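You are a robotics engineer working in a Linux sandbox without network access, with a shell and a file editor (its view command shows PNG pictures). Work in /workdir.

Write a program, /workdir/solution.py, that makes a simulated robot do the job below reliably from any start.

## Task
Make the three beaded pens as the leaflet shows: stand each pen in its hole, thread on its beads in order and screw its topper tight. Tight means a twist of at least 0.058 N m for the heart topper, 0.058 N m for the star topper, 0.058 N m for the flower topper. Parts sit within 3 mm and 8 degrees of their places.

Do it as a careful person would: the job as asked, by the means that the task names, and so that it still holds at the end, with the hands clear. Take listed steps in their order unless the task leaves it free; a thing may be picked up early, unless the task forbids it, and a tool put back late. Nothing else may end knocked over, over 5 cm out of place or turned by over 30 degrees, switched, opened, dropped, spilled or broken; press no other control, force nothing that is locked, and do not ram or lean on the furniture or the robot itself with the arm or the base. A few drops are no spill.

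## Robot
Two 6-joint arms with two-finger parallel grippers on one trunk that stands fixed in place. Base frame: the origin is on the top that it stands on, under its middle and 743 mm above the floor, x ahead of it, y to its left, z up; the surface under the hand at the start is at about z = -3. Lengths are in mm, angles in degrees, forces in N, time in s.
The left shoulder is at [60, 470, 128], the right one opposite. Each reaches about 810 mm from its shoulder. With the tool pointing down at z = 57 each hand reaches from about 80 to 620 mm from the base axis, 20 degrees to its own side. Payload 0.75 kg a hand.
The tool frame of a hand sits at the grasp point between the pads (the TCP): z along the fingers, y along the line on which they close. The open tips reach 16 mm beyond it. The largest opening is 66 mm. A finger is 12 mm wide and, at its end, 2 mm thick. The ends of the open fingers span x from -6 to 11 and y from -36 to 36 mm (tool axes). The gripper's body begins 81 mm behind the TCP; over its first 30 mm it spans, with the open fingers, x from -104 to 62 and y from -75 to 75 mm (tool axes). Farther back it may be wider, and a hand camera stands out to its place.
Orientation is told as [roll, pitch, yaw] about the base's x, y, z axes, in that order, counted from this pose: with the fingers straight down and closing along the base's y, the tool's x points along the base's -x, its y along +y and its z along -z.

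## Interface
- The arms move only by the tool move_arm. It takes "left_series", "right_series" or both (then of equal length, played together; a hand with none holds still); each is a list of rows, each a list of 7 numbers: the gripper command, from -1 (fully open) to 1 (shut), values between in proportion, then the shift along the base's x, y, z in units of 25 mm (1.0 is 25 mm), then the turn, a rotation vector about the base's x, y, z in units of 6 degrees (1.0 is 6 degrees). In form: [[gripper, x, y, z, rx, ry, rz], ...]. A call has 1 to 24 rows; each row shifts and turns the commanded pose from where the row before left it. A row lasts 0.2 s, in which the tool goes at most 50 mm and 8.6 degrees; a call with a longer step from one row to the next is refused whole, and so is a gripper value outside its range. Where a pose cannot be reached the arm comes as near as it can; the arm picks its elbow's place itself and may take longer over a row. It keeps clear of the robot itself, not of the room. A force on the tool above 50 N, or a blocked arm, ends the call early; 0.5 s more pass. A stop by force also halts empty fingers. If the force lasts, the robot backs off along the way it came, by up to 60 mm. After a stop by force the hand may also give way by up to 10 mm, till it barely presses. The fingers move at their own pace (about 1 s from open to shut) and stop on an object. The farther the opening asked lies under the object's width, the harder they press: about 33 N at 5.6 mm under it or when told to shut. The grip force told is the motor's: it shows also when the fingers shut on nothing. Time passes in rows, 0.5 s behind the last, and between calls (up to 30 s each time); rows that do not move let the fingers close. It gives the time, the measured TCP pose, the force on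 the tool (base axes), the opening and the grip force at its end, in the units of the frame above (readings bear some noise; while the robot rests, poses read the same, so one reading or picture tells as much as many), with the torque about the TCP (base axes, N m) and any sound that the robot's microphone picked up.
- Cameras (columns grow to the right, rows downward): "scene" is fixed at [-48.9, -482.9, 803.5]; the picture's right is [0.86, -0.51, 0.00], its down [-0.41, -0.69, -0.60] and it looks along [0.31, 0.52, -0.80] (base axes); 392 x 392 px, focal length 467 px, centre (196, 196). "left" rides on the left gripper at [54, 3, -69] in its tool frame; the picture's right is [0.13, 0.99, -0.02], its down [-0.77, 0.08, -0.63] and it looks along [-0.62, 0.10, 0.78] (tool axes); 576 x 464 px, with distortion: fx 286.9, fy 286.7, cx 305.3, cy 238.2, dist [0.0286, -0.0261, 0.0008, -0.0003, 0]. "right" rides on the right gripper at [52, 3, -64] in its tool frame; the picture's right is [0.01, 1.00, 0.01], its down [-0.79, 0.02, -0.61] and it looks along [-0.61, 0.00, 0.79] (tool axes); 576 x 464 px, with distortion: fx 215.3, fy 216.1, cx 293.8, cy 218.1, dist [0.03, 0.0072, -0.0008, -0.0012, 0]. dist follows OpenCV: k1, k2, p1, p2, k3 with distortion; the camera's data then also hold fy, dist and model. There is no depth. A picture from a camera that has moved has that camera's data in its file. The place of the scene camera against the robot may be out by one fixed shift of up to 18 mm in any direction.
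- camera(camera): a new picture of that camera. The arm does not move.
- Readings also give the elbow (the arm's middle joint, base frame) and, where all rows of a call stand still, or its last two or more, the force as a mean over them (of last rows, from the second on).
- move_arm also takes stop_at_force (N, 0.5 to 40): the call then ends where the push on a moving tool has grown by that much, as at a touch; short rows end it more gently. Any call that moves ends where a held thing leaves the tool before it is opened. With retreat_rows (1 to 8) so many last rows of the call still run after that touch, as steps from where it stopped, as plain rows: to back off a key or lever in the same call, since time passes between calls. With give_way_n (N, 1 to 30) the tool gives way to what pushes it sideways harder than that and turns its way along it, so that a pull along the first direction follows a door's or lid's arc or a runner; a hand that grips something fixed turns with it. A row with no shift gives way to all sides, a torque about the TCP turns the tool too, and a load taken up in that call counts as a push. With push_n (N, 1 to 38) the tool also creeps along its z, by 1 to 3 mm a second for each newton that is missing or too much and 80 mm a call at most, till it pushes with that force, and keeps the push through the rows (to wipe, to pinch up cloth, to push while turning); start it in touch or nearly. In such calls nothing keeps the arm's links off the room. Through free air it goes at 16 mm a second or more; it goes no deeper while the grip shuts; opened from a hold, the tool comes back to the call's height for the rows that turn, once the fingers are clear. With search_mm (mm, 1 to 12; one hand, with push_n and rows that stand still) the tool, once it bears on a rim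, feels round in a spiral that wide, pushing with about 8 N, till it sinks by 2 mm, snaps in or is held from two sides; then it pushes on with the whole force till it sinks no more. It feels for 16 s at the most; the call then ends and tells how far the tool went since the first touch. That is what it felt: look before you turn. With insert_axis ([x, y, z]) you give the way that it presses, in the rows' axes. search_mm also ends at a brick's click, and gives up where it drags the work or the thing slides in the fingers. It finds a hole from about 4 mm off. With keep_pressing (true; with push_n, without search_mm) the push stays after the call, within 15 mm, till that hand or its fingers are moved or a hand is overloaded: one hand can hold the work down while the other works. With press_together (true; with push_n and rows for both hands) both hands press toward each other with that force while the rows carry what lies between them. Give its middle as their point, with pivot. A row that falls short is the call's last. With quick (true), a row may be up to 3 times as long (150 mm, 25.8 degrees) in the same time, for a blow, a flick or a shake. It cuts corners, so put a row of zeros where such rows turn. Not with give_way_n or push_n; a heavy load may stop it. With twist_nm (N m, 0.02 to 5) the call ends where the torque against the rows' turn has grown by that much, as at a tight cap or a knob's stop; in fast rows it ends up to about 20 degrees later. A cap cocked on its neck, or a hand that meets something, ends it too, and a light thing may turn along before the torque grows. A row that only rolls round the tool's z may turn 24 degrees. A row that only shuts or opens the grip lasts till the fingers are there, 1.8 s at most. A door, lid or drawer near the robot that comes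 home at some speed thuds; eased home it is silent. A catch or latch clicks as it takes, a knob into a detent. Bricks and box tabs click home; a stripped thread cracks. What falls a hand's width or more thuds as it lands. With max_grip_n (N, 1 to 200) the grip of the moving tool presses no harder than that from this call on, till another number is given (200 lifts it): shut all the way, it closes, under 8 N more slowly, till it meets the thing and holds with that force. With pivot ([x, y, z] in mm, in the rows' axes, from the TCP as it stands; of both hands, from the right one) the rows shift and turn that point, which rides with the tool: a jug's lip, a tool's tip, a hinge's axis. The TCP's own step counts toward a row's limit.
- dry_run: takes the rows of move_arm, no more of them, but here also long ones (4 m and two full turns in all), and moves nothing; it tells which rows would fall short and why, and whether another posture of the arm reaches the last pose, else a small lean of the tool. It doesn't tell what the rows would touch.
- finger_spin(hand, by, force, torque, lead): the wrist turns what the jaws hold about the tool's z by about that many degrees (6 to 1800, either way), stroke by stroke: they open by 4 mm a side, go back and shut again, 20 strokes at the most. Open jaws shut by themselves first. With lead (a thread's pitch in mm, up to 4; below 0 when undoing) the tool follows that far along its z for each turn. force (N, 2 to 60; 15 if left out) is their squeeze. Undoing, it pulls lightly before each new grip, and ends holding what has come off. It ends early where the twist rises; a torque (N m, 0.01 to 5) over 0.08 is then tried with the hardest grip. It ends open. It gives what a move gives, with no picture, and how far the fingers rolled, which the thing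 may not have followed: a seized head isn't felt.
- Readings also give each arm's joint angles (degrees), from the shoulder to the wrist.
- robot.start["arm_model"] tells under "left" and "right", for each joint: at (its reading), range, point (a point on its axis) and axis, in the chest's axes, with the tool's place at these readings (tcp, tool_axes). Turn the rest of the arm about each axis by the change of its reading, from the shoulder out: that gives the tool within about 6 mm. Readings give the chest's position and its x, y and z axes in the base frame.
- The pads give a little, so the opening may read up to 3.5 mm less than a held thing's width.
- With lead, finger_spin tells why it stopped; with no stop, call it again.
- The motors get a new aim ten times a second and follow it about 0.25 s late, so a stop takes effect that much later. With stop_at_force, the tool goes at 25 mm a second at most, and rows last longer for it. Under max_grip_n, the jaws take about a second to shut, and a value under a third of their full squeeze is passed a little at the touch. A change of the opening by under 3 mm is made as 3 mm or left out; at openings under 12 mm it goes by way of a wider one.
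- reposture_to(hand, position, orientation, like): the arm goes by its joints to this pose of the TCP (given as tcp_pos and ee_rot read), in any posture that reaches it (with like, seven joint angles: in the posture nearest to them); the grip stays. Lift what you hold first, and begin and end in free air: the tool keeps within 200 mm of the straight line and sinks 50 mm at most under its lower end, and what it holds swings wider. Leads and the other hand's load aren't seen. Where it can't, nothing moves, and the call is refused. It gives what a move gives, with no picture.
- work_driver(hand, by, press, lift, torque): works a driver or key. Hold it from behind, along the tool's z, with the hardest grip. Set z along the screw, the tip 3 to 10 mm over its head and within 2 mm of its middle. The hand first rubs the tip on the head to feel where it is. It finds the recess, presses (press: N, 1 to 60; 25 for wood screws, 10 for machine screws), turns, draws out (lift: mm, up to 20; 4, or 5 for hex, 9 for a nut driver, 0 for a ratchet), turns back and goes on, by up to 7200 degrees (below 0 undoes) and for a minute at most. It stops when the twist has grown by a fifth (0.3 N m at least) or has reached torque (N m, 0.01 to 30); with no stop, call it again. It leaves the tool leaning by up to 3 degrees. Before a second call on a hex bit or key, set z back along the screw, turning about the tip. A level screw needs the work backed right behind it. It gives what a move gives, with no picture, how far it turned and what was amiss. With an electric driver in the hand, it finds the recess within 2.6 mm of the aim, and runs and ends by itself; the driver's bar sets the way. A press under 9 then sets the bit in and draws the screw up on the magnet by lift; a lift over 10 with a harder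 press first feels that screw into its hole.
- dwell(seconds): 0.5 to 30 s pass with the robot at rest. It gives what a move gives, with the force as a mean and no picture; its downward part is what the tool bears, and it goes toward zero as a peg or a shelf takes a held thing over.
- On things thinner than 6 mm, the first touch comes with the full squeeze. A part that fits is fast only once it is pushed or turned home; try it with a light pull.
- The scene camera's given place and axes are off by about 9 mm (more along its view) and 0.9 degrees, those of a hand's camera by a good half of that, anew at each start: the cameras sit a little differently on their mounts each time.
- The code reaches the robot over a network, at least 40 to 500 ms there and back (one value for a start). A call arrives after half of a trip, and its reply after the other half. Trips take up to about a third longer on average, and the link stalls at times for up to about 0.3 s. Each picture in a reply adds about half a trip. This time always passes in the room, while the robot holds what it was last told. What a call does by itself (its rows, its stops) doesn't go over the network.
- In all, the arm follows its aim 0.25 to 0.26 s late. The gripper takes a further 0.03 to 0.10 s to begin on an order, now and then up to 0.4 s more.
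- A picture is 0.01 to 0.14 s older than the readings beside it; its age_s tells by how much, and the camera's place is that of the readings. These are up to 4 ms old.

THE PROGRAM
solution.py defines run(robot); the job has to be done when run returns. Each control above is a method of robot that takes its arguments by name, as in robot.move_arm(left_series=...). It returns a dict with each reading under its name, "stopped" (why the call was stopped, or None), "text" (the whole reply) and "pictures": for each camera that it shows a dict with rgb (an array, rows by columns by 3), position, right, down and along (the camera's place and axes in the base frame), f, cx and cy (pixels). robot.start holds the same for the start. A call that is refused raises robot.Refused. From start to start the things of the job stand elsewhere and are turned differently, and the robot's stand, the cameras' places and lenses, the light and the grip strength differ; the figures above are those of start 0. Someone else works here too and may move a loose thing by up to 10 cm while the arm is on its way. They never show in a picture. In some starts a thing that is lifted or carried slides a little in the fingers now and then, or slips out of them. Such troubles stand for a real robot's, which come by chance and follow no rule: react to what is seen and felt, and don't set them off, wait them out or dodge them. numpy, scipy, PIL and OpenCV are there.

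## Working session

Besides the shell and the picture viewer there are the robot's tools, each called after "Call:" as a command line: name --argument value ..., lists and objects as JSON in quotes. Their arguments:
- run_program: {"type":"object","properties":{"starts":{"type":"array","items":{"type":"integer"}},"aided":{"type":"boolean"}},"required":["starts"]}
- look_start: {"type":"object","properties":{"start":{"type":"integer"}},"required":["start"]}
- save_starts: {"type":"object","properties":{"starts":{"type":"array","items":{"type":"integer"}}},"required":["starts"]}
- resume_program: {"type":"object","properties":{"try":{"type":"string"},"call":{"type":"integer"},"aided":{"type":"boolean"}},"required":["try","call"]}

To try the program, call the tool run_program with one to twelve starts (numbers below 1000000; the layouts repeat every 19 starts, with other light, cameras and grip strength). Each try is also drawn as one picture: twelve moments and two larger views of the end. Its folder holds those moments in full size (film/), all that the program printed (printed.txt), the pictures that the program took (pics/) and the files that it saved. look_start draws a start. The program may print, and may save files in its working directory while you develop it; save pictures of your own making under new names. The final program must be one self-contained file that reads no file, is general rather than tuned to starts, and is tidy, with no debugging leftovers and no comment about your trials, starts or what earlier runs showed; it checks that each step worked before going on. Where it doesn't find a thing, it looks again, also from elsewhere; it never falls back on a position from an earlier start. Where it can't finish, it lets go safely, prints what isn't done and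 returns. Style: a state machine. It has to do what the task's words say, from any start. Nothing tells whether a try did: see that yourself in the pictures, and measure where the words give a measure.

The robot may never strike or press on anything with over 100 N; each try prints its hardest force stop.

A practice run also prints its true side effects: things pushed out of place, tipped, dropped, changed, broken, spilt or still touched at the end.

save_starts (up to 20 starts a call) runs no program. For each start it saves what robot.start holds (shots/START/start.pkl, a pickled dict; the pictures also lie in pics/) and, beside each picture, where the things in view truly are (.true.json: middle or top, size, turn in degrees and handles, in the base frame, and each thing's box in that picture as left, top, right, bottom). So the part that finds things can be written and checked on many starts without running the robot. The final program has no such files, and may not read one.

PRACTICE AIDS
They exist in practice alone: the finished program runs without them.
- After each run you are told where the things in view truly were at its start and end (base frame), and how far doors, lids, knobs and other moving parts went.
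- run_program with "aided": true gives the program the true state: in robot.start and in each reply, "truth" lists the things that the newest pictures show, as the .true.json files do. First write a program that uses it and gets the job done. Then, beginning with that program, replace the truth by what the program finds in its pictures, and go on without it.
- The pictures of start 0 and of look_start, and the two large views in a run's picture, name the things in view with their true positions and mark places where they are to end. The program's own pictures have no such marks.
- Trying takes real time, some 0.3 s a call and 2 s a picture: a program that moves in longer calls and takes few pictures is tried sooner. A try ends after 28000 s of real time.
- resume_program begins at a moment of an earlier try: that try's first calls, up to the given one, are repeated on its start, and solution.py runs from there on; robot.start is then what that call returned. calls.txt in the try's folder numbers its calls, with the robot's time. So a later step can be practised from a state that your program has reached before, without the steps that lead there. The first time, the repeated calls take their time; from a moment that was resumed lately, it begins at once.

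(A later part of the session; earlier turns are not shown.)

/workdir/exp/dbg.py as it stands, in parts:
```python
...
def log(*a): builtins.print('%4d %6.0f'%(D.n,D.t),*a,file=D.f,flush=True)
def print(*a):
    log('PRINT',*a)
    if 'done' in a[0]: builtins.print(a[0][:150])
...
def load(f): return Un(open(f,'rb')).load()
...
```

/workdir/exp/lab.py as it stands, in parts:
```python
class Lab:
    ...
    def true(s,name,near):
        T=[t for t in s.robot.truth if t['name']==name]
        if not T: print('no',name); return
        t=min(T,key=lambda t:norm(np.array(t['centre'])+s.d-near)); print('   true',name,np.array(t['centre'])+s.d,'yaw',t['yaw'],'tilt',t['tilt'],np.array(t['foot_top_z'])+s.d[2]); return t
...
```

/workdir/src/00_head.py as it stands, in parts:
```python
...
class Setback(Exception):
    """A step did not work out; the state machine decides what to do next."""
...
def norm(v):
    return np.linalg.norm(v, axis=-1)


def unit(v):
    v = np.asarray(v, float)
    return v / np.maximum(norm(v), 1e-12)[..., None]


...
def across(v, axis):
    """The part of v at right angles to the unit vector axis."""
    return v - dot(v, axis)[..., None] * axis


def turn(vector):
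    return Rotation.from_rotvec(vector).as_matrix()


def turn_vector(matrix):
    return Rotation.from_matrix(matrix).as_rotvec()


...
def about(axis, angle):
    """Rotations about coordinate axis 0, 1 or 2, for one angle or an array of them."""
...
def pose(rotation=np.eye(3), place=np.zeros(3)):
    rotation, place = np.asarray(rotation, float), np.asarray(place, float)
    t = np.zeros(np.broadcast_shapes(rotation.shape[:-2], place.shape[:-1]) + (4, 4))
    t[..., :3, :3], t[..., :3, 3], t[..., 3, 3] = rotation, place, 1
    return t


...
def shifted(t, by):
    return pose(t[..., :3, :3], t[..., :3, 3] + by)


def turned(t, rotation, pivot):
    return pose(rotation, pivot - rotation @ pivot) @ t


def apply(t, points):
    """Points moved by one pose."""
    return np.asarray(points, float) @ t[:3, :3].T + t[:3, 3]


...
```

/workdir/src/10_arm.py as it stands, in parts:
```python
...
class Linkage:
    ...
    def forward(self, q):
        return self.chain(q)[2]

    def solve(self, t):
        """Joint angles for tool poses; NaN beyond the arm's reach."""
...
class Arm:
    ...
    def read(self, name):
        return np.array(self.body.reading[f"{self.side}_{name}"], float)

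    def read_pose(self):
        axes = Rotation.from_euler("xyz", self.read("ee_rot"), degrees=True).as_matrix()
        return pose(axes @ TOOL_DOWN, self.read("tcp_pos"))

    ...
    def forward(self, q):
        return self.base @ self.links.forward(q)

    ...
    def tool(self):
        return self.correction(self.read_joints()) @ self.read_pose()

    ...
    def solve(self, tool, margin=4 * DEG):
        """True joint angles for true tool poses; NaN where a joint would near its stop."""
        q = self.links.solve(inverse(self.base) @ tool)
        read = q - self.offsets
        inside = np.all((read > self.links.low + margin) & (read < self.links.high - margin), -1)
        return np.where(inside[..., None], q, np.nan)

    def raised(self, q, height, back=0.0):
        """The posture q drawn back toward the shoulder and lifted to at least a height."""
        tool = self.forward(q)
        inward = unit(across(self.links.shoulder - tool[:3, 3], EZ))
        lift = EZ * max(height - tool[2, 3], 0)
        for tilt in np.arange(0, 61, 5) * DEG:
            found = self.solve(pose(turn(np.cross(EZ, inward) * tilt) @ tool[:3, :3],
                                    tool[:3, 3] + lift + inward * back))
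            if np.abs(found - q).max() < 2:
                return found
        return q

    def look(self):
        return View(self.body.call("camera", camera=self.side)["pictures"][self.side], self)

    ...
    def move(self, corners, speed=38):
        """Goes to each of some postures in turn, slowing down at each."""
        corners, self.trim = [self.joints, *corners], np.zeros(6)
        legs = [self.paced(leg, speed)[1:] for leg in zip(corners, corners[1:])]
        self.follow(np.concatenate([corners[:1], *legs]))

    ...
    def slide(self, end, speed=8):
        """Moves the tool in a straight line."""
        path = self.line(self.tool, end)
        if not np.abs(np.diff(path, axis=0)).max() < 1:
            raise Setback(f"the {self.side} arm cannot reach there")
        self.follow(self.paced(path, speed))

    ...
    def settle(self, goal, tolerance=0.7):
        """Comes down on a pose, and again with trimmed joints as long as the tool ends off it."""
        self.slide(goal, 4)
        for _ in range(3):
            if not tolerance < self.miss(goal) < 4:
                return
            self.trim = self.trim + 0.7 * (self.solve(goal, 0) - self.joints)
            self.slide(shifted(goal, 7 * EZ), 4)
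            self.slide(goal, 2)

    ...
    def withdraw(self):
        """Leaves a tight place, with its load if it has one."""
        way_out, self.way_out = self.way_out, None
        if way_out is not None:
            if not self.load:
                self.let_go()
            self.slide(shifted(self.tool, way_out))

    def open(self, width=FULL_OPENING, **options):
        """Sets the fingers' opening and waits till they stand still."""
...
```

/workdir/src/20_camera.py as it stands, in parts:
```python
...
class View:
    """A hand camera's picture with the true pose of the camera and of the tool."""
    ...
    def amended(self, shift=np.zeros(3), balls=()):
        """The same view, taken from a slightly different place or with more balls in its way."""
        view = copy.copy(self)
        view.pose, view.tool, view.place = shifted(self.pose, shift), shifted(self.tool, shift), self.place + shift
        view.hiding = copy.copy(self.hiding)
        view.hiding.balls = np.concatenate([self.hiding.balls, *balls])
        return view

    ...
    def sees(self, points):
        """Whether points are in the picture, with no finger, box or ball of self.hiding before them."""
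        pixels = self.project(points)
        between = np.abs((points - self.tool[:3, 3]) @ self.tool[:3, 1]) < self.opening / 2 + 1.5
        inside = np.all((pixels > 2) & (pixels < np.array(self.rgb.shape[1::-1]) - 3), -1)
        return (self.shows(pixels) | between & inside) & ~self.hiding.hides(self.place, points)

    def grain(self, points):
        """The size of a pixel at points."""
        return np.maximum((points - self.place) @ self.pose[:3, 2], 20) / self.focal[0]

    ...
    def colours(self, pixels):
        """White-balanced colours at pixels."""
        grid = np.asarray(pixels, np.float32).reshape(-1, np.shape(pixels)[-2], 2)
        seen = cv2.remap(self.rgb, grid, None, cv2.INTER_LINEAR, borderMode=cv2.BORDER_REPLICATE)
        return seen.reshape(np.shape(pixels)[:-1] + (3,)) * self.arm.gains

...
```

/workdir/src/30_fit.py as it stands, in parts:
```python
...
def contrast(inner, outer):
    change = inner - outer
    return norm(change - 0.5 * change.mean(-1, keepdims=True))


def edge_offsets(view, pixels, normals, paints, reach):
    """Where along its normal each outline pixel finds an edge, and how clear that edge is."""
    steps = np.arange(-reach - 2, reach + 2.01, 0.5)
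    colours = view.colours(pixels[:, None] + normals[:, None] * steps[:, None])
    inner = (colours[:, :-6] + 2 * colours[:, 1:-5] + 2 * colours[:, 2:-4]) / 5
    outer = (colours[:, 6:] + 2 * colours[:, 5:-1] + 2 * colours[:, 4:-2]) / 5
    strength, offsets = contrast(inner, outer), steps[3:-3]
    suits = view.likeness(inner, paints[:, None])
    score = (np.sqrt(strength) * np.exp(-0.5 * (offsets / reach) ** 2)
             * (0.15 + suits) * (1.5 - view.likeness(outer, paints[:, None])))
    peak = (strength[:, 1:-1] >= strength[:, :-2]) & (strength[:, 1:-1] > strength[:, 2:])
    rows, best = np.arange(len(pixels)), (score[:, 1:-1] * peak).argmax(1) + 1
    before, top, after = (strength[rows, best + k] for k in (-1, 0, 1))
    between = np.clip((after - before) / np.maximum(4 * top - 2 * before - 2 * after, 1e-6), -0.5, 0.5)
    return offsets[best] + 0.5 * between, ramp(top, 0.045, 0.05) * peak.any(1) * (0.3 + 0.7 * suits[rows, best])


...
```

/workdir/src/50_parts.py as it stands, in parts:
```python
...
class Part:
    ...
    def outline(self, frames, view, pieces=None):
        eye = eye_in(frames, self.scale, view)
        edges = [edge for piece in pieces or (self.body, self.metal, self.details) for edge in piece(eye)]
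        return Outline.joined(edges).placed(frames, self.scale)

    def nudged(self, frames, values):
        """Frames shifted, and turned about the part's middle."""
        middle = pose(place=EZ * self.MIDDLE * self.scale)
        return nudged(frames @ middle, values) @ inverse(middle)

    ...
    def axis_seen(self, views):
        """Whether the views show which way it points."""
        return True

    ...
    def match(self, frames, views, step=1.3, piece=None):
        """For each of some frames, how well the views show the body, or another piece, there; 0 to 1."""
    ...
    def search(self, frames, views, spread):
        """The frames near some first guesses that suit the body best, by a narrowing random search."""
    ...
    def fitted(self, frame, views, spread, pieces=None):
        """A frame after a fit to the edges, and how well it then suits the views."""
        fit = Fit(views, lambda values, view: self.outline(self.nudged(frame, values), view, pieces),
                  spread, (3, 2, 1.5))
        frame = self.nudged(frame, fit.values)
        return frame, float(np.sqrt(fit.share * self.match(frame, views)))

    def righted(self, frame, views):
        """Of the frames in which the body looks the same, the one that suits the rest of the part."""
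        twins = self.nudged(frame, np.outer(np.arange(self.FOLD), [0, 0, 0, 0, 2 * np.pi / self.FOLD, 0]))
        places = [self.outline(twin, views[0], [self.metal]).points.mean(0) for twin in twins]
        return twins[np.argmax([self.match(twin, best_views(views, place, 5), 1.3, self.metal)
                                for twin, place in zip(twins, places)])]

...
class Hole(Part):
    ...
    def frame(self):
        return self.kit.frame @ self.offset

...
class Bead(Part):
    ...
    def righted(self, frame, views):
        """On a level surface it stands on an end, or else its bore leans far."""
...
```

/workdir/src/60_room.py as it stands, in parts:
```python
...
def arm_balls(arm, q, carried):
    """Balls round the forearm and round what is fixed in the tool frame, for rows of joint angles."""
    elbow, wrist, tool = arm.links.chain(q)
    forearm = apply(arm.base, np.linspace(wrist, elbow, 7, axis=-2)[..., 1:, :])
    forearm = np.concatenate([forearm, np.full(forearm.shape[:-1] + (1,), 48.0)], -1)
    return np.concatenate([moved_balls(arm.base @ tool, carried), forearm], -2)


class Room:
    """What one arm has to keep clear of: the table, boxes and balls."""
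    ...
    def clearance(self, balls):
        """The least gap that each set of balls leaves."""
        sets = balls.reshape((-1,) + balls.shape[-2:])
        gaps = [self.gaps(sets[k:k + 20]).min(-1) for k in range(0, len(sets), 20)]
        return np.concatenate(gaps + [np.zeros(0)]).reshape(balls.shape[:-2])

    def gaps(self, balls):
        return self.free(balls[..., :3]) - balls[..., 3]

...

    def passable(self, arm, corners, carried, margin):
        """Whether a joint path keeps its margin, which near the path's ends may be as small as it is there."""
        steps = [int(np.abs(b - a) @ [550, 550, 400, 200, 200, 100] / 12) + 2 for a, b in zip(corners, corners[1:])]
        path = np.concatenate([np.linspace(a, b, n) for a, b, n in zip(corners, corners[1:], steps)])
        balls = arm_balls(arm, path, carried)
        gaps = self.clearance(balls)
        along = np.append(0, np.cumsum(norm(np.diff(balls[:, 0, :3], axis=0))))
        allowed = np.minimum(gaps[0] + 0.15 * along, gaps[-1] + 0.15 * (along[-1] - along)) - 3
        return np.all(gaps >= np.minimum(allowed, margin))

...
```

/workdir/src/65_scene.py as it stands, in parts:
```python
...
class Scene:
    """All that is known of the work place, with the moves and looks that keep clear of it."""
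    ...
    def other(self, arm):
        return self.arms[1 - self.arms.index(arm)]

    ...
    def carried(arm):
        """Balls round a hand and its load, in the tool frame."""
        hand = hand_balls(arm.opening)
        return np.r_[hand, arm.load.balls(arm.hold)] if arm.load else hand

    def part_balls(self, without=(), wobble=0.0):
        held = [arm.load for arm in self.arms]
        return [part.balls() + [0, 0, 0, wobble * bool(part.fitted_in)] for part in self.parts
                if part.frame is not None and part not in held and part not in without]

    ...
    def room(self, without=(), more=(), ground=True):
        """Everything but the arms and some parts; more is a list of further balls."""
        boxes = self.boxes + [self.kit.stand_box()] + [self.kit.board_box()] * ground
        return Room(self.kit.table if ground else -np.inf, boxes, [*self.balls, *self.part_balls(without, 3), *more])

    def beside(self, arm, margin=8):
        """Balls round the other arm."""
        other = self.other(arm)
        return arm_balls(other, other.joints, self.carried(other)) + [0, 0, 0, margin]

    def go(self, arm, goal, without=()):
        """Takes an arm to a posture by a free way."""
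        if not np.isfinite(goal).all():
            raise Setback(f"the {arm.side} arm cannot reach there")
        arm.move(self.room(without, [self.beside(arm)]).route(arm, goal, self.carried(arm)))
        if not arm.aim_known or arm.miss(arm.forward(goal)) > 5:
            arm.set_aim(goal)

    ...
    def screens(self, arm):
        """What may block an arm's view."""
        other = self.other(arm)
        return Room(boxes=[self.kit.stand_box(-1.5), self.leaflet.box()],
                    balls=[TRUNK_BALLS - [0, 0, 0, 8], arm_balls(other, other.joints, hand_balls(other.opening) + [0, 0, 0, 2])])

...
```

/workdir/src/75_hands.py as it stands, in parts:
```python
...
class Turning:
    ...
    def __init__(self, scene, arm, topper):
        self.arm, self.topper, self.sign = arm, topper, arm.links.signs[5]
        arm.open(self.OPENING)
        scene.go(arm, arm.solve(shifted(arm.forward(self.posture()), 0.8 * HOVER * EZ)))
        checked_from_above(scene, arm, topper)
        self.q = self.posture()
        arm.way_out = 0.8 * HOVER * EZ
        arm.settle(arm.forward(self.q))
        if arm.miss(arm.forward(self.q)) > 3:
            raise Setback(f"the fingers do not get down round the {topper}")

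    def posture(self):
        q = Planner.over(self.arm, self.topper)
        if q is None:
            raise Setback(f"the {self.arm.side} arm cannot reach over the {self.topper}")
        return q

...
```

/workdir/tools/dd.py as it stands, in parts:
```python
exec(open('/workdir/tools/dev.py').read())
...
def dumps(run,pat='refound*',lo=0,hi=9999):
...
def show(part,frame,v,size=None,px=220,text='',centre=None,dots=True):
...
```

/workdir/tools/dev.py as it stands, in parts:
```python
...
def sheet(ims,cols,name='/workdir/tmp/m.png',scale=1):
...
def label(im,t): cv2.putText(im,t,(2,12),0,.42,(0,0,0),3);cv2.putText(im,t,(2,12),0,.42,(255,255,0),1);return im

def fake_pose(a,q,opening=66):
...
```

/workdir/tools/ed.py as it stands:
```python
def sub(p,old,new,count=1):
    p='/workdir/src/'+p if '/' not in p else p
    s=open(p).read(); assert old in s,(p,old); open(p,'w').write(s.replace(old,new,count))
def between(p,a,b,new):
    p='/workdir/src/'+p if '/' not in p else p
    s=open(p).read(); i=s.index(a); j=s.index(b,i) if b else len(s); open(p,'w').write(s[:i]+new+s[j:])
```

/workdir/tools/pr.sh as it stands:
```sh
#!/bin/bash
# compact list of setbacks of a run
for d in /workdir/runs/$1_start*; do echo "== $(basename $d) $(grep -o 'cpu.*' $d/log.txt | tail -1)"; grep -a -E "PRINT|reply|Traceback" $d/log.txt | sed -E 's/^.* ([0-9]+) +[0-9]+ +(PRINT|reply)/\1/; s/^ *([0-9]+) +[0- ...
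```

```bash
cd /workdir && grep -n "righted" src/*.py && grep -n "finest" src/10_arm.py && cat > tmp/b2.py <<'E'
exec(open('/workdir/tools/dd.py').read())
for k in range(6):
  run='022_start%d'%k; L={}; st=None;o=[]
  for l in open('runs/%s/log.txt'%run,errors='ignore'):
    if ' cpu ' in l: st='LOCATE' in l
    if st and 'refound' in l and 'bead' not in l: L[int(l.split()[0])]=1
  for f in dumps(run,'refound_*'):
    n=int(os.path.basename(f)[:4])
    if n not in L or 'bead' in f or 'stand' in f: continue
    part,views,spread,guesses,(frame,score)=load(f)
    if part.fitted_in or guesses is not None: continue
    twins = part.nudged(frame, np.outer(np.arange(part.FOLD), [0, 0, 0, 0, 2 * np.pi / part.FOLD, 0]))
    m=[part.match(t,views,1.3,part.metal) for t in twins]
    o.append('%d%s %.2f: %.2f/%.2f'%(n,str(part)[:2],score,m[0],max(m[1:]+[0])))
  print(k,' | '.join(o[:12]))
E
python3 tmp/b2.py
```

```text
src/50_parts.py:165:    def righted(self, frame, views):
src/50_parts.py:179:        return self.fitted(self.righted(frame, views), close, self.SPREAD) if score > 0.3 else (frame, score)
src/50_parts.py:363:    def righted(self, frame, views):
src/80_job.py:171:            part.frame = part.righted(frame, views) if isinstance(part, Bead) else frame
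198:            shift, twist = np.round(shift / parts, 1), np.round(twist / parts, 2)     # the robot's finest steps
0 69te 0.91: 0.65/0.33 | 110pu 0.91: 0.63/0.34 | 151pi 0.90: 0.61/0.35 | 727fl 0.80: 0.89/0.03 | 739fl 0.89: 0.93/0.04 | 750fl 0.92: 0.92/0.02 | 760fl 0.92: 0.90/0.04 | 1027st 0.83: 0.92/0.05 | 1352he 0.61: 0.95/0.00 | 1366he 0.67: 0.93/0.00 | 1379he 0.85: 0.92/0.00 | 1391he 0.84: 0.98/0.00
1 69te 0.90: 0.75/0.29 | 105pu 0.90: 0.82/0.38 | 158pi 0.86: 0.73/0.27 | 818fl 0.80: 0.62/0.06 | 837fl 0.82: 0.85/0.08 | 973st 0.66: 0.62/0.12 | 995st 0.79: 0.69/0.10 | 1133he 0.79: 0.81/0.00
2 68pu 0.91: 0.61/0.43 | 118te 0.91: 0.83/0.25 | 161pi 0.90: 0.48/0.25 | 612fl 0.85: 0.89/0.06 | 796st 0.74: 0.81/0.05 | 1043he 0.68: 0.98/0.00
3 69te 0.82: 0.65/0.37 | 108pu 0.89: 0.79/0.28 | 149pi 0.89: 0.80/0.28 | 851st 0.78: 0.83/0.01
4 69pu 0.90: 0.89/0.33 | 107te 0.88: 0.91/0.27 | 150pi 0.81: 0.84/0.28 | 843fl 0.85: 0.84/0.35 | 985st 0.74: 0.99/0.04 | 999st 0.78: 0.98/0.04 | 1010st 0.77: 0.99/0.04 | 1021st 0.87: 0.94/0.05 | 1032st 0.77: 0.99/0.04 | 1044st 0.77: 1.00/0.04 | 1056st 0.77: 0.96/0.04 | 1066st 0.75: 0.95/0.03
5 69te 0.78: 0.55/0.31 | 109pu 0.84: 0.71/0.29 | 153pi 0.80: 0.72/0.26 | 796fl 0.88: 0.93/0.05 | 1050st 0.78: 0.92/0.03 | 1207he 0.74: 0.87/0.00 | 1229he 0.58: 0.90/0.00
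```

```bash
cd /workdir && python3 - <<'E'
exec(open('tools/ed.py').read())
sub('80_job.py','part.frame = part.righted(frame, views) if isinstance(part, Bead) else frame','part.frame = part.fitted(part.righted(frame, views), views, part.SPREAD)[0]')
sub('50_parts.py','''        """Whether the views show which way it points."""
        return True''','''        """Whether the views show which way it points."""
        return self.match(self.frame, views, 1.3, self.metal) > 0.42''')
E
./tools/pr.sh 022 90; for a in "1 1273" "2 1190" "4 1308" "4 1192"; do set -- $a; grep -a -B5 -E "^ *$2 .*PRINT|  *$2  .*PRINT" runs/022_start$1/log.txt | cut -c1-170 | head -8; echo; done
```

```text
== 022_start0 cpu 135 mem 320
229 fit: yellow bead has turned in fingers x2
563 take: fingers do not get down to purple bead
609 fit: purple bead does not go onto its seat
672 fit: pink bead has turned in fingers x2
733 take: fingers do not get down to flower topper x3
800 fit: flower topper does not go onto its seat
857 tighten: flower topper is no longer where it was x2
874 tighten: fingers do not get down round flower topper x8
1097 tighten: fingers do not get down round star topper x13
1267 tighten: star topper is no longer where it was
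1359 take: fingers do not get down to heart topper x3
1462 tighten: fingers do not get down round heart topper
171578 heart topper is tight at 0.10 N m
1594 not done: tighten star topper, turn star topper to front, tighten flower topper, turn
== 022_start1 cpu 131 mem 331
372 fit: white bead does not go onto its seat x2
452 fit: white bead has turned in fingers x3
510 locate: teal bead is no longer where it was
960 flower topper is tight at 0.10 N m
141121 star topper is tight at 0.11 N m
221267 heart topper is tight at 0.12 N m
1273 face: left arm finds no free way x42
1273 finish: left arm finds no free way
1273 not done: turn heart topper to front, turn star topper to front, turn flower topper t
== 022_start2 cpu 124 mem 324
220 fit: yellow bead has turned in fingers x2
782 flower topper is tight at 0.10 N m
855 tighten: fingers do not get down round star topper x5
221031 star topper is tight at 0.11 N m
161181 heart topper is tight at 0.11 N m
1190 face: right arm finds no free way x28
1252 not done: turn star topper to front, turn flower topper to front
== 022_start3 cpu 77 mem 322
212 fit: yellow bead has turned in fingers x2
276 fit: yellow bead does not go onto its seat
519 take: fingers do not get down to red bead x12
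576 take: red bead is no longer where it was x2
671 take: fingers do not get down to white bead x14
912 tighten: star topper is no longer where it was
211006 star topper is tight at 0.13 N m
1022 not done: fit red bead, fit pink bead, fit heart topper, tighten heart topper, turn h
== 022_start4 cpu 114 mem 276
220 fit: yellow bead has turned in fingers x2
310 take: fingers do not get down to white bead
366 locate: purple bead is no longer where it was
571 fit: white bead has turned in fingers x2
643 take: teal bead is no longer where it was
648 locate: teal bead is no longer where it was
663 take: fingers do not get down to teal bead
727 fit: pink bead has turned in fingers
748 take: fingers do not get down to pink bead x5
973 flower topper is tight at 0.11 N m
992 take: fingers do not get down to star topper x14
1151 take: fingers do not get down to heart topper x7
1192 take: left arm finds no free way
1308 tighten: right arm finds no free way x6
1320 not done: tighten heart topper, turn heart topper to front, fit star topper, tighten
== 022_start5 cpu 112 mem 323
241 fit: blue bead has turned in fingers x2
341 fit: white bead has turned in fingers
428 fit: teal bead has turned in fingers
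565 fit: red bead has turned in fingers
846 tighten: left arm cannot reach there x14
181194 star topper is tight at 0.14 N m
221364 heart topper is tight at 0.12 N m
1384 not done: tighten flower topper, turn flower topper to front
1184   2369     refound heart topper 0.70 [314.6  -3.9 162.1] tilt 2 | err [-1.1  0.   1.1] tilt 2
1187   2376   above [314.9  -3.7 162.1] tilt 2 | err [-0.8  0.2  1.1] tilt 2
1194   2390   settled [ 0.9 -0.2  1.5]
 3 4 1 2 2 2 4 6 4 -1 | 4 6 3 1 1 | -1 5 0 10 6 | 4 3 3 1 8 | 1 2 3 2 -1 | 3 -1 3 4 6 | 1 1 1 4 15 | 5 8 26 221267   2533 PRINT the heart topper is tight at 0.12 N m
 41273   2549 FACE flower topper cpu 97 mem 331
1273   2549 PRINT face: the left arm finds no free way
1273   2549 RECOVER flower topper cpu 97 mem 331
1273   2549 FACE flower topper cpu 97 mem 331

1099   2185     refound heart topper 0.57 [228.7  19.6 166.4] tilt 1 | err [ 0.   0.  -0.4] tilt 1
1104   2200   above [228.9  19.5 166.4] tilt 1 | err [ 0.2 -0.1 -0.4] tilt 1
1111   2213   settled [-1.4  0.1 -0. ]
 3 2 4 5 2 3 0 3 0 1 | 5 2 1 5 4 | 5 -1 5 5 3 | 1 1 4 5 4 | 4 3 5 1 1 | 0 3 3 5 3 | 4 4 9 15 12 | 161181   2346 PRINT the heart topper is tight at 0.11 N m
1187   2360 FACE flower topper cpu 94 mem 324
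1190   2368 PRINT face: the right arm finds no free way

1300   2794 CHECK heart topper cpu 102 mem 276
1306   2808     refound stand 0.78 
1306   2808     refound pink pen 0.64 [272.  154.4  82.3] tilt 2 | err [-1.   0.2  0.5] tilt 2
1306   2808     refound heart topper 0.76 [273.9 155.6 161.1] tilt 1 | err [-1.2 -0.6 -0.7] tilt 2
1306   2808 TIGHTEN heart topper cpu 104 mem 276
1308   2816 PRINT tighten: the right arm finds no free way

1182   2467 RECOVER heart topper cpu 90 mem 276
1183   2469 LOCATE heart topper cpu 90 mem 276
1191   2494     refound heart topper 0.75 [104.7  15.5   3.5] tilt 90 | err [-0.4 -0.7 -0.4] tilt 90
1191   2494 TAKE heart topper cpu 91 mem 276
1191   2494   grasp left cost 16.3 z [-0.2 -0.3 -0.9] y [ 0.9 -0.5  0. ] open 42 [104.7  15.5   3.5] tilt 90 | err [-0.4 -0.7 -0.4] tilt 90
1192   2496 PRINT take: the left arm finds no free way
```

```bash
cd /workdir && cat > tmp/r.py <<'E'
exec(open('/workdir/tools/dd.py').read())
np.set_printoptions(precision=0)
class Halt(Exception): pass
def fake_move(a,corners,speed=38): fake_pose(a,corners[-1],a.opening); print('   moved',a.side,len(corners))
Arm.move=fake_move; Arm.set_aim=lambda a,q:None
Arm.open=lambda a,w=66,**k:fake_pose(a,a.joints,w)
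class FV:
    def __init__(s,a): s.place=apply(a.tool,a.eye[:3,3])
Scene.look=lambda s,a:FV(a)
old=Room.route
def route(self,arm,goal,carried):
    try: return old(self,arm,goal,carried)
    except Setback:
        st=arm.joints; print(arm.side,'start',st/DEG,arm.forward(st)[:3,3],arm.forward(st)[:3,2]*10,'goal',goal/DEG,arm.forward(goal)[:3,3],arm.forward(goal)[:3,2]*10)
        print('  clear',self.clearance(arm_balls(arm,np.linspace(st,goal,12),carried)),'up',[int(self.clearance(arm_balls(arm,arm.raised(q,arm.forward(q)[2,3]+h),carried))) for q in(st,goal) for h in(20,50,100,200)], 'other',job.scene.other(arm).tool[:3,3])
        raise
Room.route=route
for run,n,st in(('022_start1',1273,'FACE'),('022_start2',1190,'FACE'),('022_start4',1308,'TIGHTEN'),('022_start4',1191,'TAKE'),('022_start5',846,'TIGHTEN')):
    job,d=load(dumps(run,'S_'+st,n,n+5)[0]); print(run,n); t=time.time()
    try: getattr(job,st.lower())()
    except Exception as e: print('  ->',repr(e)[:80],'%.1fs'%(time.time()-t))
E
python3 tmp/r.py
```

```text
022_start1 1273
left start [ 84.  47.  61. -58.  93. -68.] [281. -12.  97.] [ 8.  3. -5.] goal [63.  5. 97. -2. 42.  4.] [294.  32. 198.] [ 3. -5. -8.]
  clear [  8.  -1.  -8. -12. -10.  -8.  -6.  -6.   4.  13.  19.  23.] up [6, 7, 12, 21, 35, 60, 151, 331] other [ 251. -382.  279.]
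  -> Setback('the left arm finds no free way') 0.9s
022_start2 1190
   moved left 1
right start [48. 39. 75. 57. 84. 63.] [264.  -3.  98.] [-7.  5. -5.] goal [ 71. -31. 131. -14.  34.  19.] [ 198. -165.  235.] [ 4.  6. -7.]
  clear [  9.   1. -13. -17. -17. -33. -12.  -7.   2.  15.  35.  55.] up [14, 15, 9, -18, 63, 75, 98, 355] other [198. -60. 232.]
  -> Setback('the right arm finds no free way') 1.1s
022_start4 1308
right start [ 68.  22.  70.   9.  40. -11.] [272. 108. 232.] [ 2.  7. -7.] goal [ 86.  42.  66. -58.  54. -93.] [236. 135.  95.] [ 7.  4. -6.]
  clear [50. 36. 23. 16.  9.  4.  4.  2.  3.  5.  9.  2.] up [66, 216, 266, 320, 1, 2, 3, 1] other [249. 376. 278.]
  -> Setback('the right arm finds no free way') 1.6s
022_start4 1191
left start [  80.   41.   60.    5.   90. -159.] [128. -22.  60.] [ -1.   2. -10.] goal [ 79.  18. 103.  20.  45. -53.] [101.   9.  55.] [-2. -3. -9.]
  clear [ 23.   8.  -6. -18. -28. -33. -34. -31. -24. -15.  -5.   7.] up [25, 22, 22, 28, 10, 7, 7, 7] other [ 252. -384.  279.]
  -> Setback('the left arm finds no free way') 1.3s
022_start5 846
   moved left 1
   moved right 1
  -> AttributeError("'NoneType' object has no attribute 'Refused'") 0.0s
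```

```bash
cd /workdir && python3 - <<'E'
exec(open('tools/ed.py').read())
between('60_room.py','    def passable(self',None,'''
class Route:
    """The search for a free joint path from where an arm is to a goal."""

    LEVERS = np.array([550, 550, 400, 200, 200, 100])   # roughly how far each joint moves the hand per radian

    def __init__(self, room, arm, carried, goal):
        self.room, self.arm, self.carried, self.ends = room, arm, carried, np.array([arm.joints, goal])
        self.end_balls = arm_balls(arm, self.ends, carried)
        self.end_gaps = room.gaps(self.end_balls)

    def corners(self):
        """The path's corners after its start: straight or over the top if possible, else by a random search."""
        start, goal = self.ends
        low, high = sorted(self.arm.forward(self.ends)[:, 2, 3])
        ways = [[]] + [[self.arm.raised(q, z) for q in self.ends] for z in (low + 40, high + 30, 170, 240, 320)]
        for margin, vias in itertools.product((14, 8), ways):
            path = [start, *vias, goal]
            if all(self.joins(a, b, margin) for a, b in zip(path, path[1:])):
                return path[1:]
        for margin in (8, 4):
            path = self.grown(margin)
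            if path:
                return self.shortened(path, margin)[1:]
        raise Setback(f"the {self.arm.side} arm finds no free way")

    def advance(self, start, end, margin):
        """How far toward end the margin holds, which near the path's ends may be as small as it is there."""
        path = np.linspace(start, end, int(np.abs(end - start) @ self.LEVERS / 12) + 2)
        for first in range(1, len(path), 12):
            balls = arm_balls(self.arm, path[first:first + 12], self.carried)
            allowed = np.min(self.end_gaps - 2 + 0.15 * norm(balls[:, None] - self.end_balls), 1)
            blocked = np.any(self.room.gaps(balls) < np.minimum(allowed, margin), -1)
            if blocked.any():
                return path[first + blocked.argmax() - 1]
        return end

    def joins(self, start, end, margin):
        return self.advance(start, end, margin) is end

    def grown(self, margin):
        """A path found by growing random trees from both ends till they meet, or None."""
        arm, rng = self.arm, np.random.default_rng(0)
        trees = [[[end]] for end in self.ends]
        low, high = arm.links.low + arm.offsets + 8 * DEG, arm.links.high + arm.offsets - 8 * DEG
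        for step in range(400):
            near = trees[step % 2][rng.integers(len(trees[step % 2]))][-1]
            target = near + rng.random() ** 2 * (rng.normal(size=6) * 150 / self.LEVERS + 0.3 * (arm.rest - near))
            target, branches = np.clip(target, low, high), [None, None]
            for which in (step % 2, 1 - step % 2):
                branch = min(trees[which], key=lambda branch: np.abs(branch[-1] - target) @ self.LEVERS)
                target = self.advance(branch[-1], target, margin)
                branches[which] = [*branch, target]
                if np.any(target != branch[-1]):
                    trees[which].append(branches[which])
            if branches[0][-1] is branches[1][-1]:
                return branches[0] + branches[1][-2::-1]
        return None

    def shortened(self, path, margin):
        if len(path) < 3:
            return path
        farthest = next(k for k in range(len(path) - 1, 0, -1) if k == 1 or self.joins(path[0], path[k], margin))
        return path[:1] + self.shortened(path[farthest:], margin)

''')
sub('65_scene.py','''    def go(self, arm, goal, without=()):''','''    def go(self, arm, goal):''')
sub('65_scene.py','''arm.move(self.room(without, [self.beside(arm)]).route(arm, goal, self.carried(arm)))''','''arm.move(Route(self.room(more=[self.beside(arm)]), arm, self.carried(arm), goal).corners())''')
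between('10_arm.py','    def raised(self','    def look(self)','''    def eased(self, q, shift):
        """The posture q with the tool shifted, and tilted outward as far as it takes to reach there."""
        tool = shifted(self.forward(q), shift)
        hinge = np.cross(EZ, unit(across(self.links.shoulder - tool[:3, 3], EZ)))
        found = self.solve(pose(turn(np.outer(np.arange(60) * DEG, hinge)) @ tool[:3, :3], tool[:3, 3]), 2 * DEG)
        good = (np.abs(found - q).max(1) < 2) & (found[:, 2] >= min(q[2] - DEG, self.links.crank + 14 * DEG))
        return found[good.argmax()] if good.any() else q

    def raised(self, q, height):
        return self.eased(q, EZ * max(height - self.forward(q)[2, 3], 0))

''')
sub('10_arm.py','self.slide(shifted(self.tool, way_out))','self.slide(self.forward(self.eased(self.joints, way_out)))')
sub('10_arm.py','self.slide(shifted(goal, 7 * EZ), 4)','self.slide(self.forward(self.eased(self.solve(goal, 0), 7 * EZ)), 4)')
sub('75_hands.py','scene.go(arm, arm.solve(shifted(arm.forward(self.posture()), 0.8 * HOVER * EZ)))','scene.go(arm, arm.eased(self.posture(), 0.8 * HOVER * EZ))')
E
python3 - <<'E'
s=open('/workdir/tmp/r.py').read()
i=s.index('old=Room.route'); j=s.index('for run,n,st in')
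open('/workdir/tmp/r.py','w').write(s[:i]+s[j:])
E
python3 tmp/r.py
cat > tmp/v.py <<'E'
exec(open('/workdir/tools/dd.py').read())
def pic(run,n):
    r='/workdir/runs/'+run
    C=[int(l.split()[0]) for l in open(r+'/calls.txt') if 'camera' in l]; P=sorted((p for p in os.listdir(r+'/pics') if p.endswith('png') and int(p.split('_')[0])),key=lambda p:int(p.split('_')[0]))
    m=dict(zip(C[::-1],P[::-1])); n=max(c for c in m if c<=n)
    return label(cv2.imread(r+'/pics/'+m[n])[::-1,::-1,::-1].copy(),'%s %d'%(run,n))
if __name__=='__main__':
    a=sys.argv[1:]; sheet([pic(*(lambda r,n:(r,int(n)))(*x.split(':'))) for x in a],3,scale=.9)
E
cp tmp/v.py tools/pic.py; python3 tools/pic.py 022_start0:857 022_start3:576 022_start3:912
```

```text
022_start1 1273
   moved left 3
   moved right 1
  -> AttributeError("'FV' object has no attribute 'amended'") 0.2s
022_start2 1190
   moved left 1
   moved right 2
  -> AttributeError("'FV' object has no attribute 'amended'") 0.2s
022_start4 1308
   moved right 2
  -> AttributeError("'NoneType' object has no attribute 'Refused'") 1.1s
022_start4 1191
   moved left 4
  -> AttributeError("'FV' object has no attribute 'amended'") 0.7s
022_start5 846
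   moved left 1
   moved right 1
  -> AttributeError("'NoneType' object has no attribute 'Refused'") 0.1s
```

View /workdir/tmp/m.png

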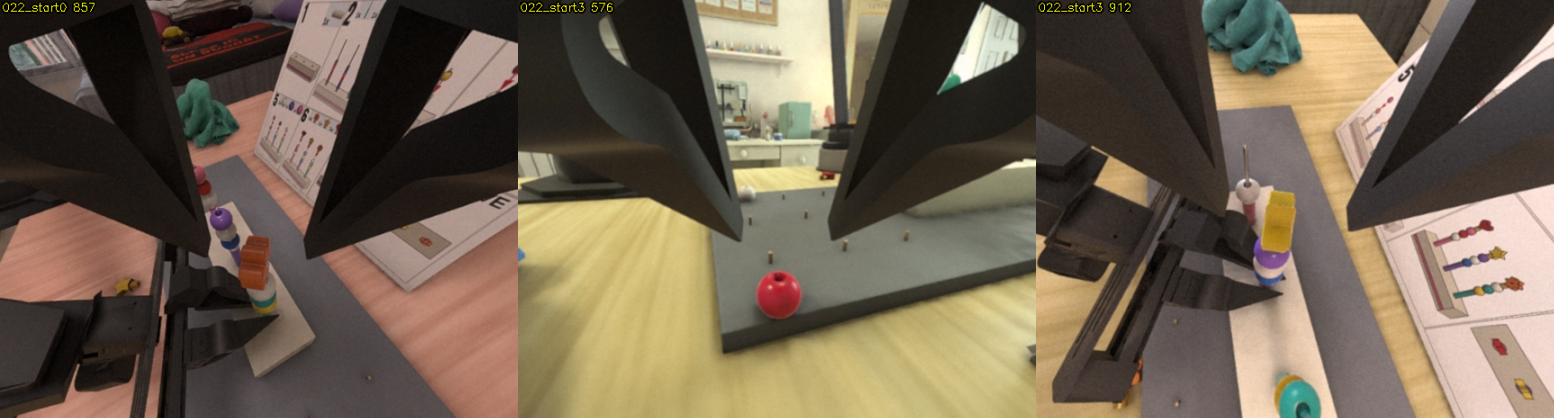

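```bash
cd /workdir && cat >> tools/dd.py <<'E'
def picture(run,n):
    r='/workdir/runs/'+run
    C=[int(l.split()[0]) for l in open(r+'/calls.txt') if 'camera' in l]; P=sorted((p for p in os.listdir(r+'/pics') if p.endswith('png') and int(p.split('_')[0])),key=lambda p:int(p.split('_')[0]))
    m=dict(zip(C[::-1],P[::-1])); f=r+'/pics/'+m[max(c for c in m if c<=n)]
    d=json.load(open(f[:-4]+'.json')); d['rgb']=cv2.imread(f)[:,:,::-1].copy(); d['side']=f.split('_')[-1][:-4]; return d
E
cat > tools/pic.py <<'E'
# pic.py run:call ...
exec(open('/workdir/tools/dd.py').read())
sheet([label(picture(x.split(':')[0],int(x.split(':')[1]))['rgb'][::-1,::-1].copy(),x) for x in sys.argv[1:]],3,scale=.9)
E
cat > tmp/a.py <<'E'
exec(open('/workdir/tools/dd.py').read())
ims=[]
for run,n in(('022_start0',857),('022_start0',1267),('022_start3',576),('022_start3',585),('022_start3',912)):
    job,d=load(dumps(run,'S_RECOVER',n,n)[0]); p=picture(run,n); arm=job.arms[p['side']=='right']; part=job.part
    v=View(p,arm); v.hiding=job.scene.screens(arm); v=v.amended(balls=job.scene.part_balls([part]))
    c=arm.read_pose()@arm.bracket; print(n,p.get('age_s'),v.read_pose[:3,3]-c[:3,3],np.degrees(turn_vector(v.read_pose[:3,:3]@c[:3,:3].T)))
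    slid=lambda values: shifted(turned(part.frame, about(2, values[2]), part.middle), [*values[:2], 0])
    fit = Fit([v], lambda values, view: part.outline(slid(values), view), [0.7, 0.7, 0.02], (4, 2.5, 1.5)); print('  ',fit.share,fit.values,part.match(part.frame,[v],2.2))
    ims+=[show(part,part.frame,v),show(part,slid(fit.values),v)]
sheet(ims,6)
E
python3 tmp/a.py
```

```text
857 0.018 [ 0.  -0.2  0.1] [ 0.1  0.1 -0. ]
   0.26795253 [ 0.2 -0.4 -0. ] 0.6157385628178434
1267 0.029 [-0.4  0.1 -0.1] [-0. -0.  0.]
   0.28180614 [ 0.6 -0.7  0. ] 0.9362155115881632
576 0.124 [0.1 0.3 0.5] [ 0. -0.  0.]
   0.20080769 [ 0.3 -0.   0. ] 0.9989008903503418
585 0.112 [0.  0.3 0.1] [-0.  0.  0.]
   0.27390027 [-0.2  0.5  0. ] 0.9508181299482074
912 0.098 [-0.2  0.3 -0.1] [ 0.  -0.  -0.1]
   0.24652837 [-0.3 -0.3 -0. ] 0.9803480991097384
```

View /workdir/tmp/m.png

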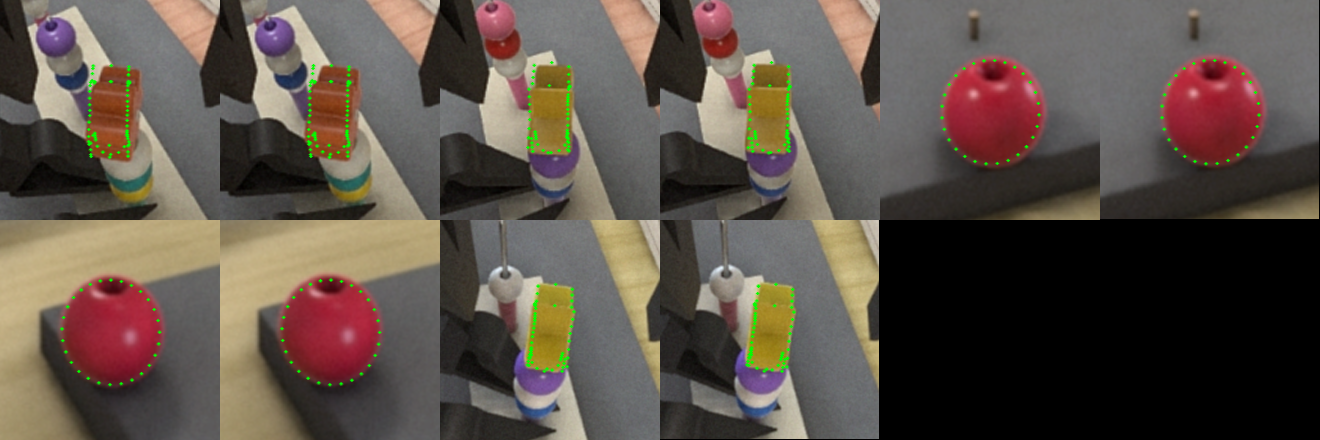

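```bash
cd /workdir && cat > tmp/a.py <<'E'
exec(open('/workdir/tools/dd.py').read())
for k in range(6):
    R=[]
    for f in dumps('022_start%d'%k,'refound_*bead'):
        part,views,spread,guesses,(frame,score)=load(f)
        if score<.5: continue
        for v in views:
            def o(x,v):
                e=part.outline(shifted(frame,v.pose[:3,:2]@x[:2]),v); return e.shifted(e.outward*x[2])
            if v.sees(o(np.zeros(3),v).points).mean()<.85: continue
            F=Fit([v],o,[1,1,1],(3,2,1.5))
            if F.share>.5: R.append((v.arm.side=='right',v.grain(frame[:3,3]),F.values[2],PAINT[part.colour]))
    R=np.array(R); s=''
    for r in(0,1):
        for lo,hi in((0,.42),(.42,.62),(.62,2)):
            m=(R[:,0]==r)&(R[:,1]>lo)&(R[:,1]<hi)
            s+=' %s g%.2f: %+.2f±%.2f |'%('lr'[r],R[m,1].mean(),np.median(R[m,2]),R[m,2].std()) if m.any() else ''
    print(k,'%.3f'%part.scale,s,[ '%s %.2f'%(n[:2],np.median(R[R[:,3]==i,2])) for n,i in PAINT.items() if (R[:,3]==i).any()])
    T=json.load(open('shots/%d/pics/000_scene.true.json'%k)); T=T if isinstance(T,list) else T['things']; print('   ',[t['size'] for t in T if 'bead' in t['name']][:4],[t['size'] for t in T if 'stand' in t['name']])
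E
python3 tmp/a.py
```

```text
0 1.061  l g0.32: +0.53±0.04 | l g0.50: +0.54±0.14 | l g0.71: +0.29±0.00 | r g0.39: +0.27±0.10 | r g0.73: +0.19±0.16 | ['wh 0.53', 're 0.21', 'pi 0.23', 'pu 0.16', 'bl 0.24', 'te 0.16', 'ye 0.27']
    [[20.0, 20.0, 19.0], [20.0, 20.0, 19.0], [20.0, 20.0, 19.0], [20.0, 20.0, 19.0]] [[223.0, 68.0, 45.0]]
1 0.953  l g0.40: +0.26±0.12 | l g0.55: +0.45±0.10 | l g0.84: +0.46±0.19 | r g0.48: +0.32±0.12 | r g0.66: +0.34±0.15 | ['wh 0.31', 're 0.33', 'pi 0.31', 'pu 0.37', 'bl 0.27', 'te 0.31', 'ye 0.38']
    [[18.0, 18.0, 17.0], [18.0, 18.0, 17.0], [18.0, 18.0, 17.0], [18.0, 18.0, 17.0]] [[200.0, 61.0, 40.0]]
2 0.969  l g0.33: +0.33±0.02 | l g0.56: +0.55±0.03 | l g0.77: +0.31±0.11 | r g0.31: +0.32±0.08 | r g0.58: +0.44±0.19 | ['wh 0.39', 're 0.08', 'pi 0.35', 'pu 0.38', 'bl 0.29', 'te 0.33', 'ye 0.39']
    [[18.0, 18.0, 17.0], [18.0, 18.0, 17.0], [18.0, 18.0, 17.0], [18.0, 18.0, 17.0]] []
3 1.040  l g0.31: +0.27±0.06 | l g0.57: +0.49±0.14 | l g0.82: +0.16±0.00 | r g0.35: +0.28±0.20 | r g0.58: +0.54±0.19 | r g0.66: +0.35±0.01 | ['wh 0.59', 're 0.24', 'pu 0.36', 'bl 0.24', 'te 0.22', 'ye 0.29']
    [[19.0, 19.0, 19.0], [19.0, 19.0, 19.0], [19.0, 19.0, 19.0], [19.0, 19.0, 19.0]] [[218.0, 67.0, 44.0]]
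4 0.949  l g0.36: +0.26±0.22 | l g0.61: +0.30±0.16 | l g0.72: +0.16±0.18 | r g0.38: +0.27±0.07 | r g0.61: +0.21±0.16 | r g0.65: +0.22±0.15 | ['wh 0.48', 're 0.18', 'pi 0.26', 'pu 0.21', 'bl 0.26', 'te 0.05', 'ye 0.26']
    [[18.0, 18.0, 17.0], [18.0, 18.0, 17.0], [18.0, 18.0, 17.0], [18.0, 18.0, 17.0]] [[199.0, 61.0, 40.0]]
5 1.030  l g0.36: +0.38±0.24 | l g0.59: +0.49±0.17 | l g0.86: +0.34±0.25 | r g0.42: +0.20±0.09 | r g0.43: +0.27±0.11 | r g0.69: +0.55±0.24 | ['wh 0.56', 're 0.16', 'pi 0.43', 'pu 0.28', 'bl 0.30', 'te 0.25', 'ye 0.44']
    [[19.0, 19.0, 19.0], [19.0, 19.0, 19.0], [19.0, 19.0, 19.0], [19.0, 19.0, 19.0]] [[216.0, 66.0, 43.0]]
```

```bash
cd /workdir && cp src/30_fit.py tmp/30_fit.bak && python3 - <<'E'
exec(open('tools/ed.py').read())
sub('30_fit.py','''    colours = view.colours(pixels[:, None] + normals[:, None] * steps[:, None])
''','''    colours = view.colours(pixels[:, None] + normals[:, None] * steps[:, None])
    span, light = np.ptp(colours, axis=1, keepdims=True), colours ** 2.2     # blur is even only in linear light
    colours_linear = light * span / (np.ptp(light, axis=1, keepdims=True) + 1e-6)
''')
sub('30_fit.py','''    strength, offsets = contrast(inner, outer), steps[3:-3]
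''','''    c=colours_linear
    strength, offsets = contrast((c[:, :-6] + 2 * c[:, 1:-5] + 2 * c[:, 2:-4]) / 5, (c[:, 6:] + 2 * c[:, 5:-1] + 2 * c[:, 4:-2]) / 5), steps[3:-3]
''')
E
sed -i '$d' tmp/a.py; python3 tmp/a.py
```

```text
0 1.061  l g0.32: +0.54±0.03 | l g0.51: +0.49±0.07 | l g0.71: +0.38±0.00 | r g0.40: +0.38±0.13 | r g0.73: +0.25±0.12 | ['wh 0.52', 're 0.25', 'pi 0.15', 'pu 0.15', 'bl 0.38', 'te 0.39', 'ye 0.36']
1 0.953  l g0.41: +0.24±0.10 | l g0.55: +0.39±0.04 | l g0.84: +0.22±0.11 | r g0.49: +0.39±0.10 | r g0.66: +0.37±0.08 | ['wh 0.30', 're 0.42', 'pi 0.37', 'pu 0.38', 'bl 0.35', 'te 0.31', 'ye 0.37']
2 0.969  l g0.33: +0.24±0.03 | l g0.56: +0.40±0.02 | l g0.77: +0.26±0.06 | r g0.31: +0.36±0.11 | r g0.58: +0.36±0.10 | ['wh 0.31', 're 0.21', 'pi 0.40', 'pu 0.36', 'bl 0.37', 'te 0.38', 'ye 0.45']
3 1.040  l g0.31: +0.28±0.14 | l g0.57: +0.38±0.09 | l g0.82: +0.11±0.00 | r g0.35: +0.38±0.07 | r g0.58: +0.41±0.07 | r g0.66: +0.47±0.02 | ['wh 0.45', 're 0.33', 'pu 0.35', 'bl 0.28', 'te 0.38', 'ye 0.36']
4 0.949  l g0.36: +0.17±0.25 | l g0.60: +0.37±0.08 | l g0.65: +0.33±0.11 | r g0.38: +0.35±0.05 | r g0.60: +0.33±0.11 | r g0.64: +0.32±0.07 | ['wh 0.41', 're 0.28', 'pi 0.35', 'pu 0.32', 'bl 0.24', 'te 0.32', 'ye 0.35']
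5 1.030  l g0.36: +0.39±0.26 | l g0.59: +0.41±0.08 | l g0.86: +0.16±0.09 | r g0.42: +0.31±0.00 | r g0.43: +0.41±0.07 | r g0.69: +0.42±0.14 | ['wh 0.43', 're 0.19', 'pi 0.41', 'pu 0.38', 'bl 0.35', 'te 0.29', 'ye 0.34']
```

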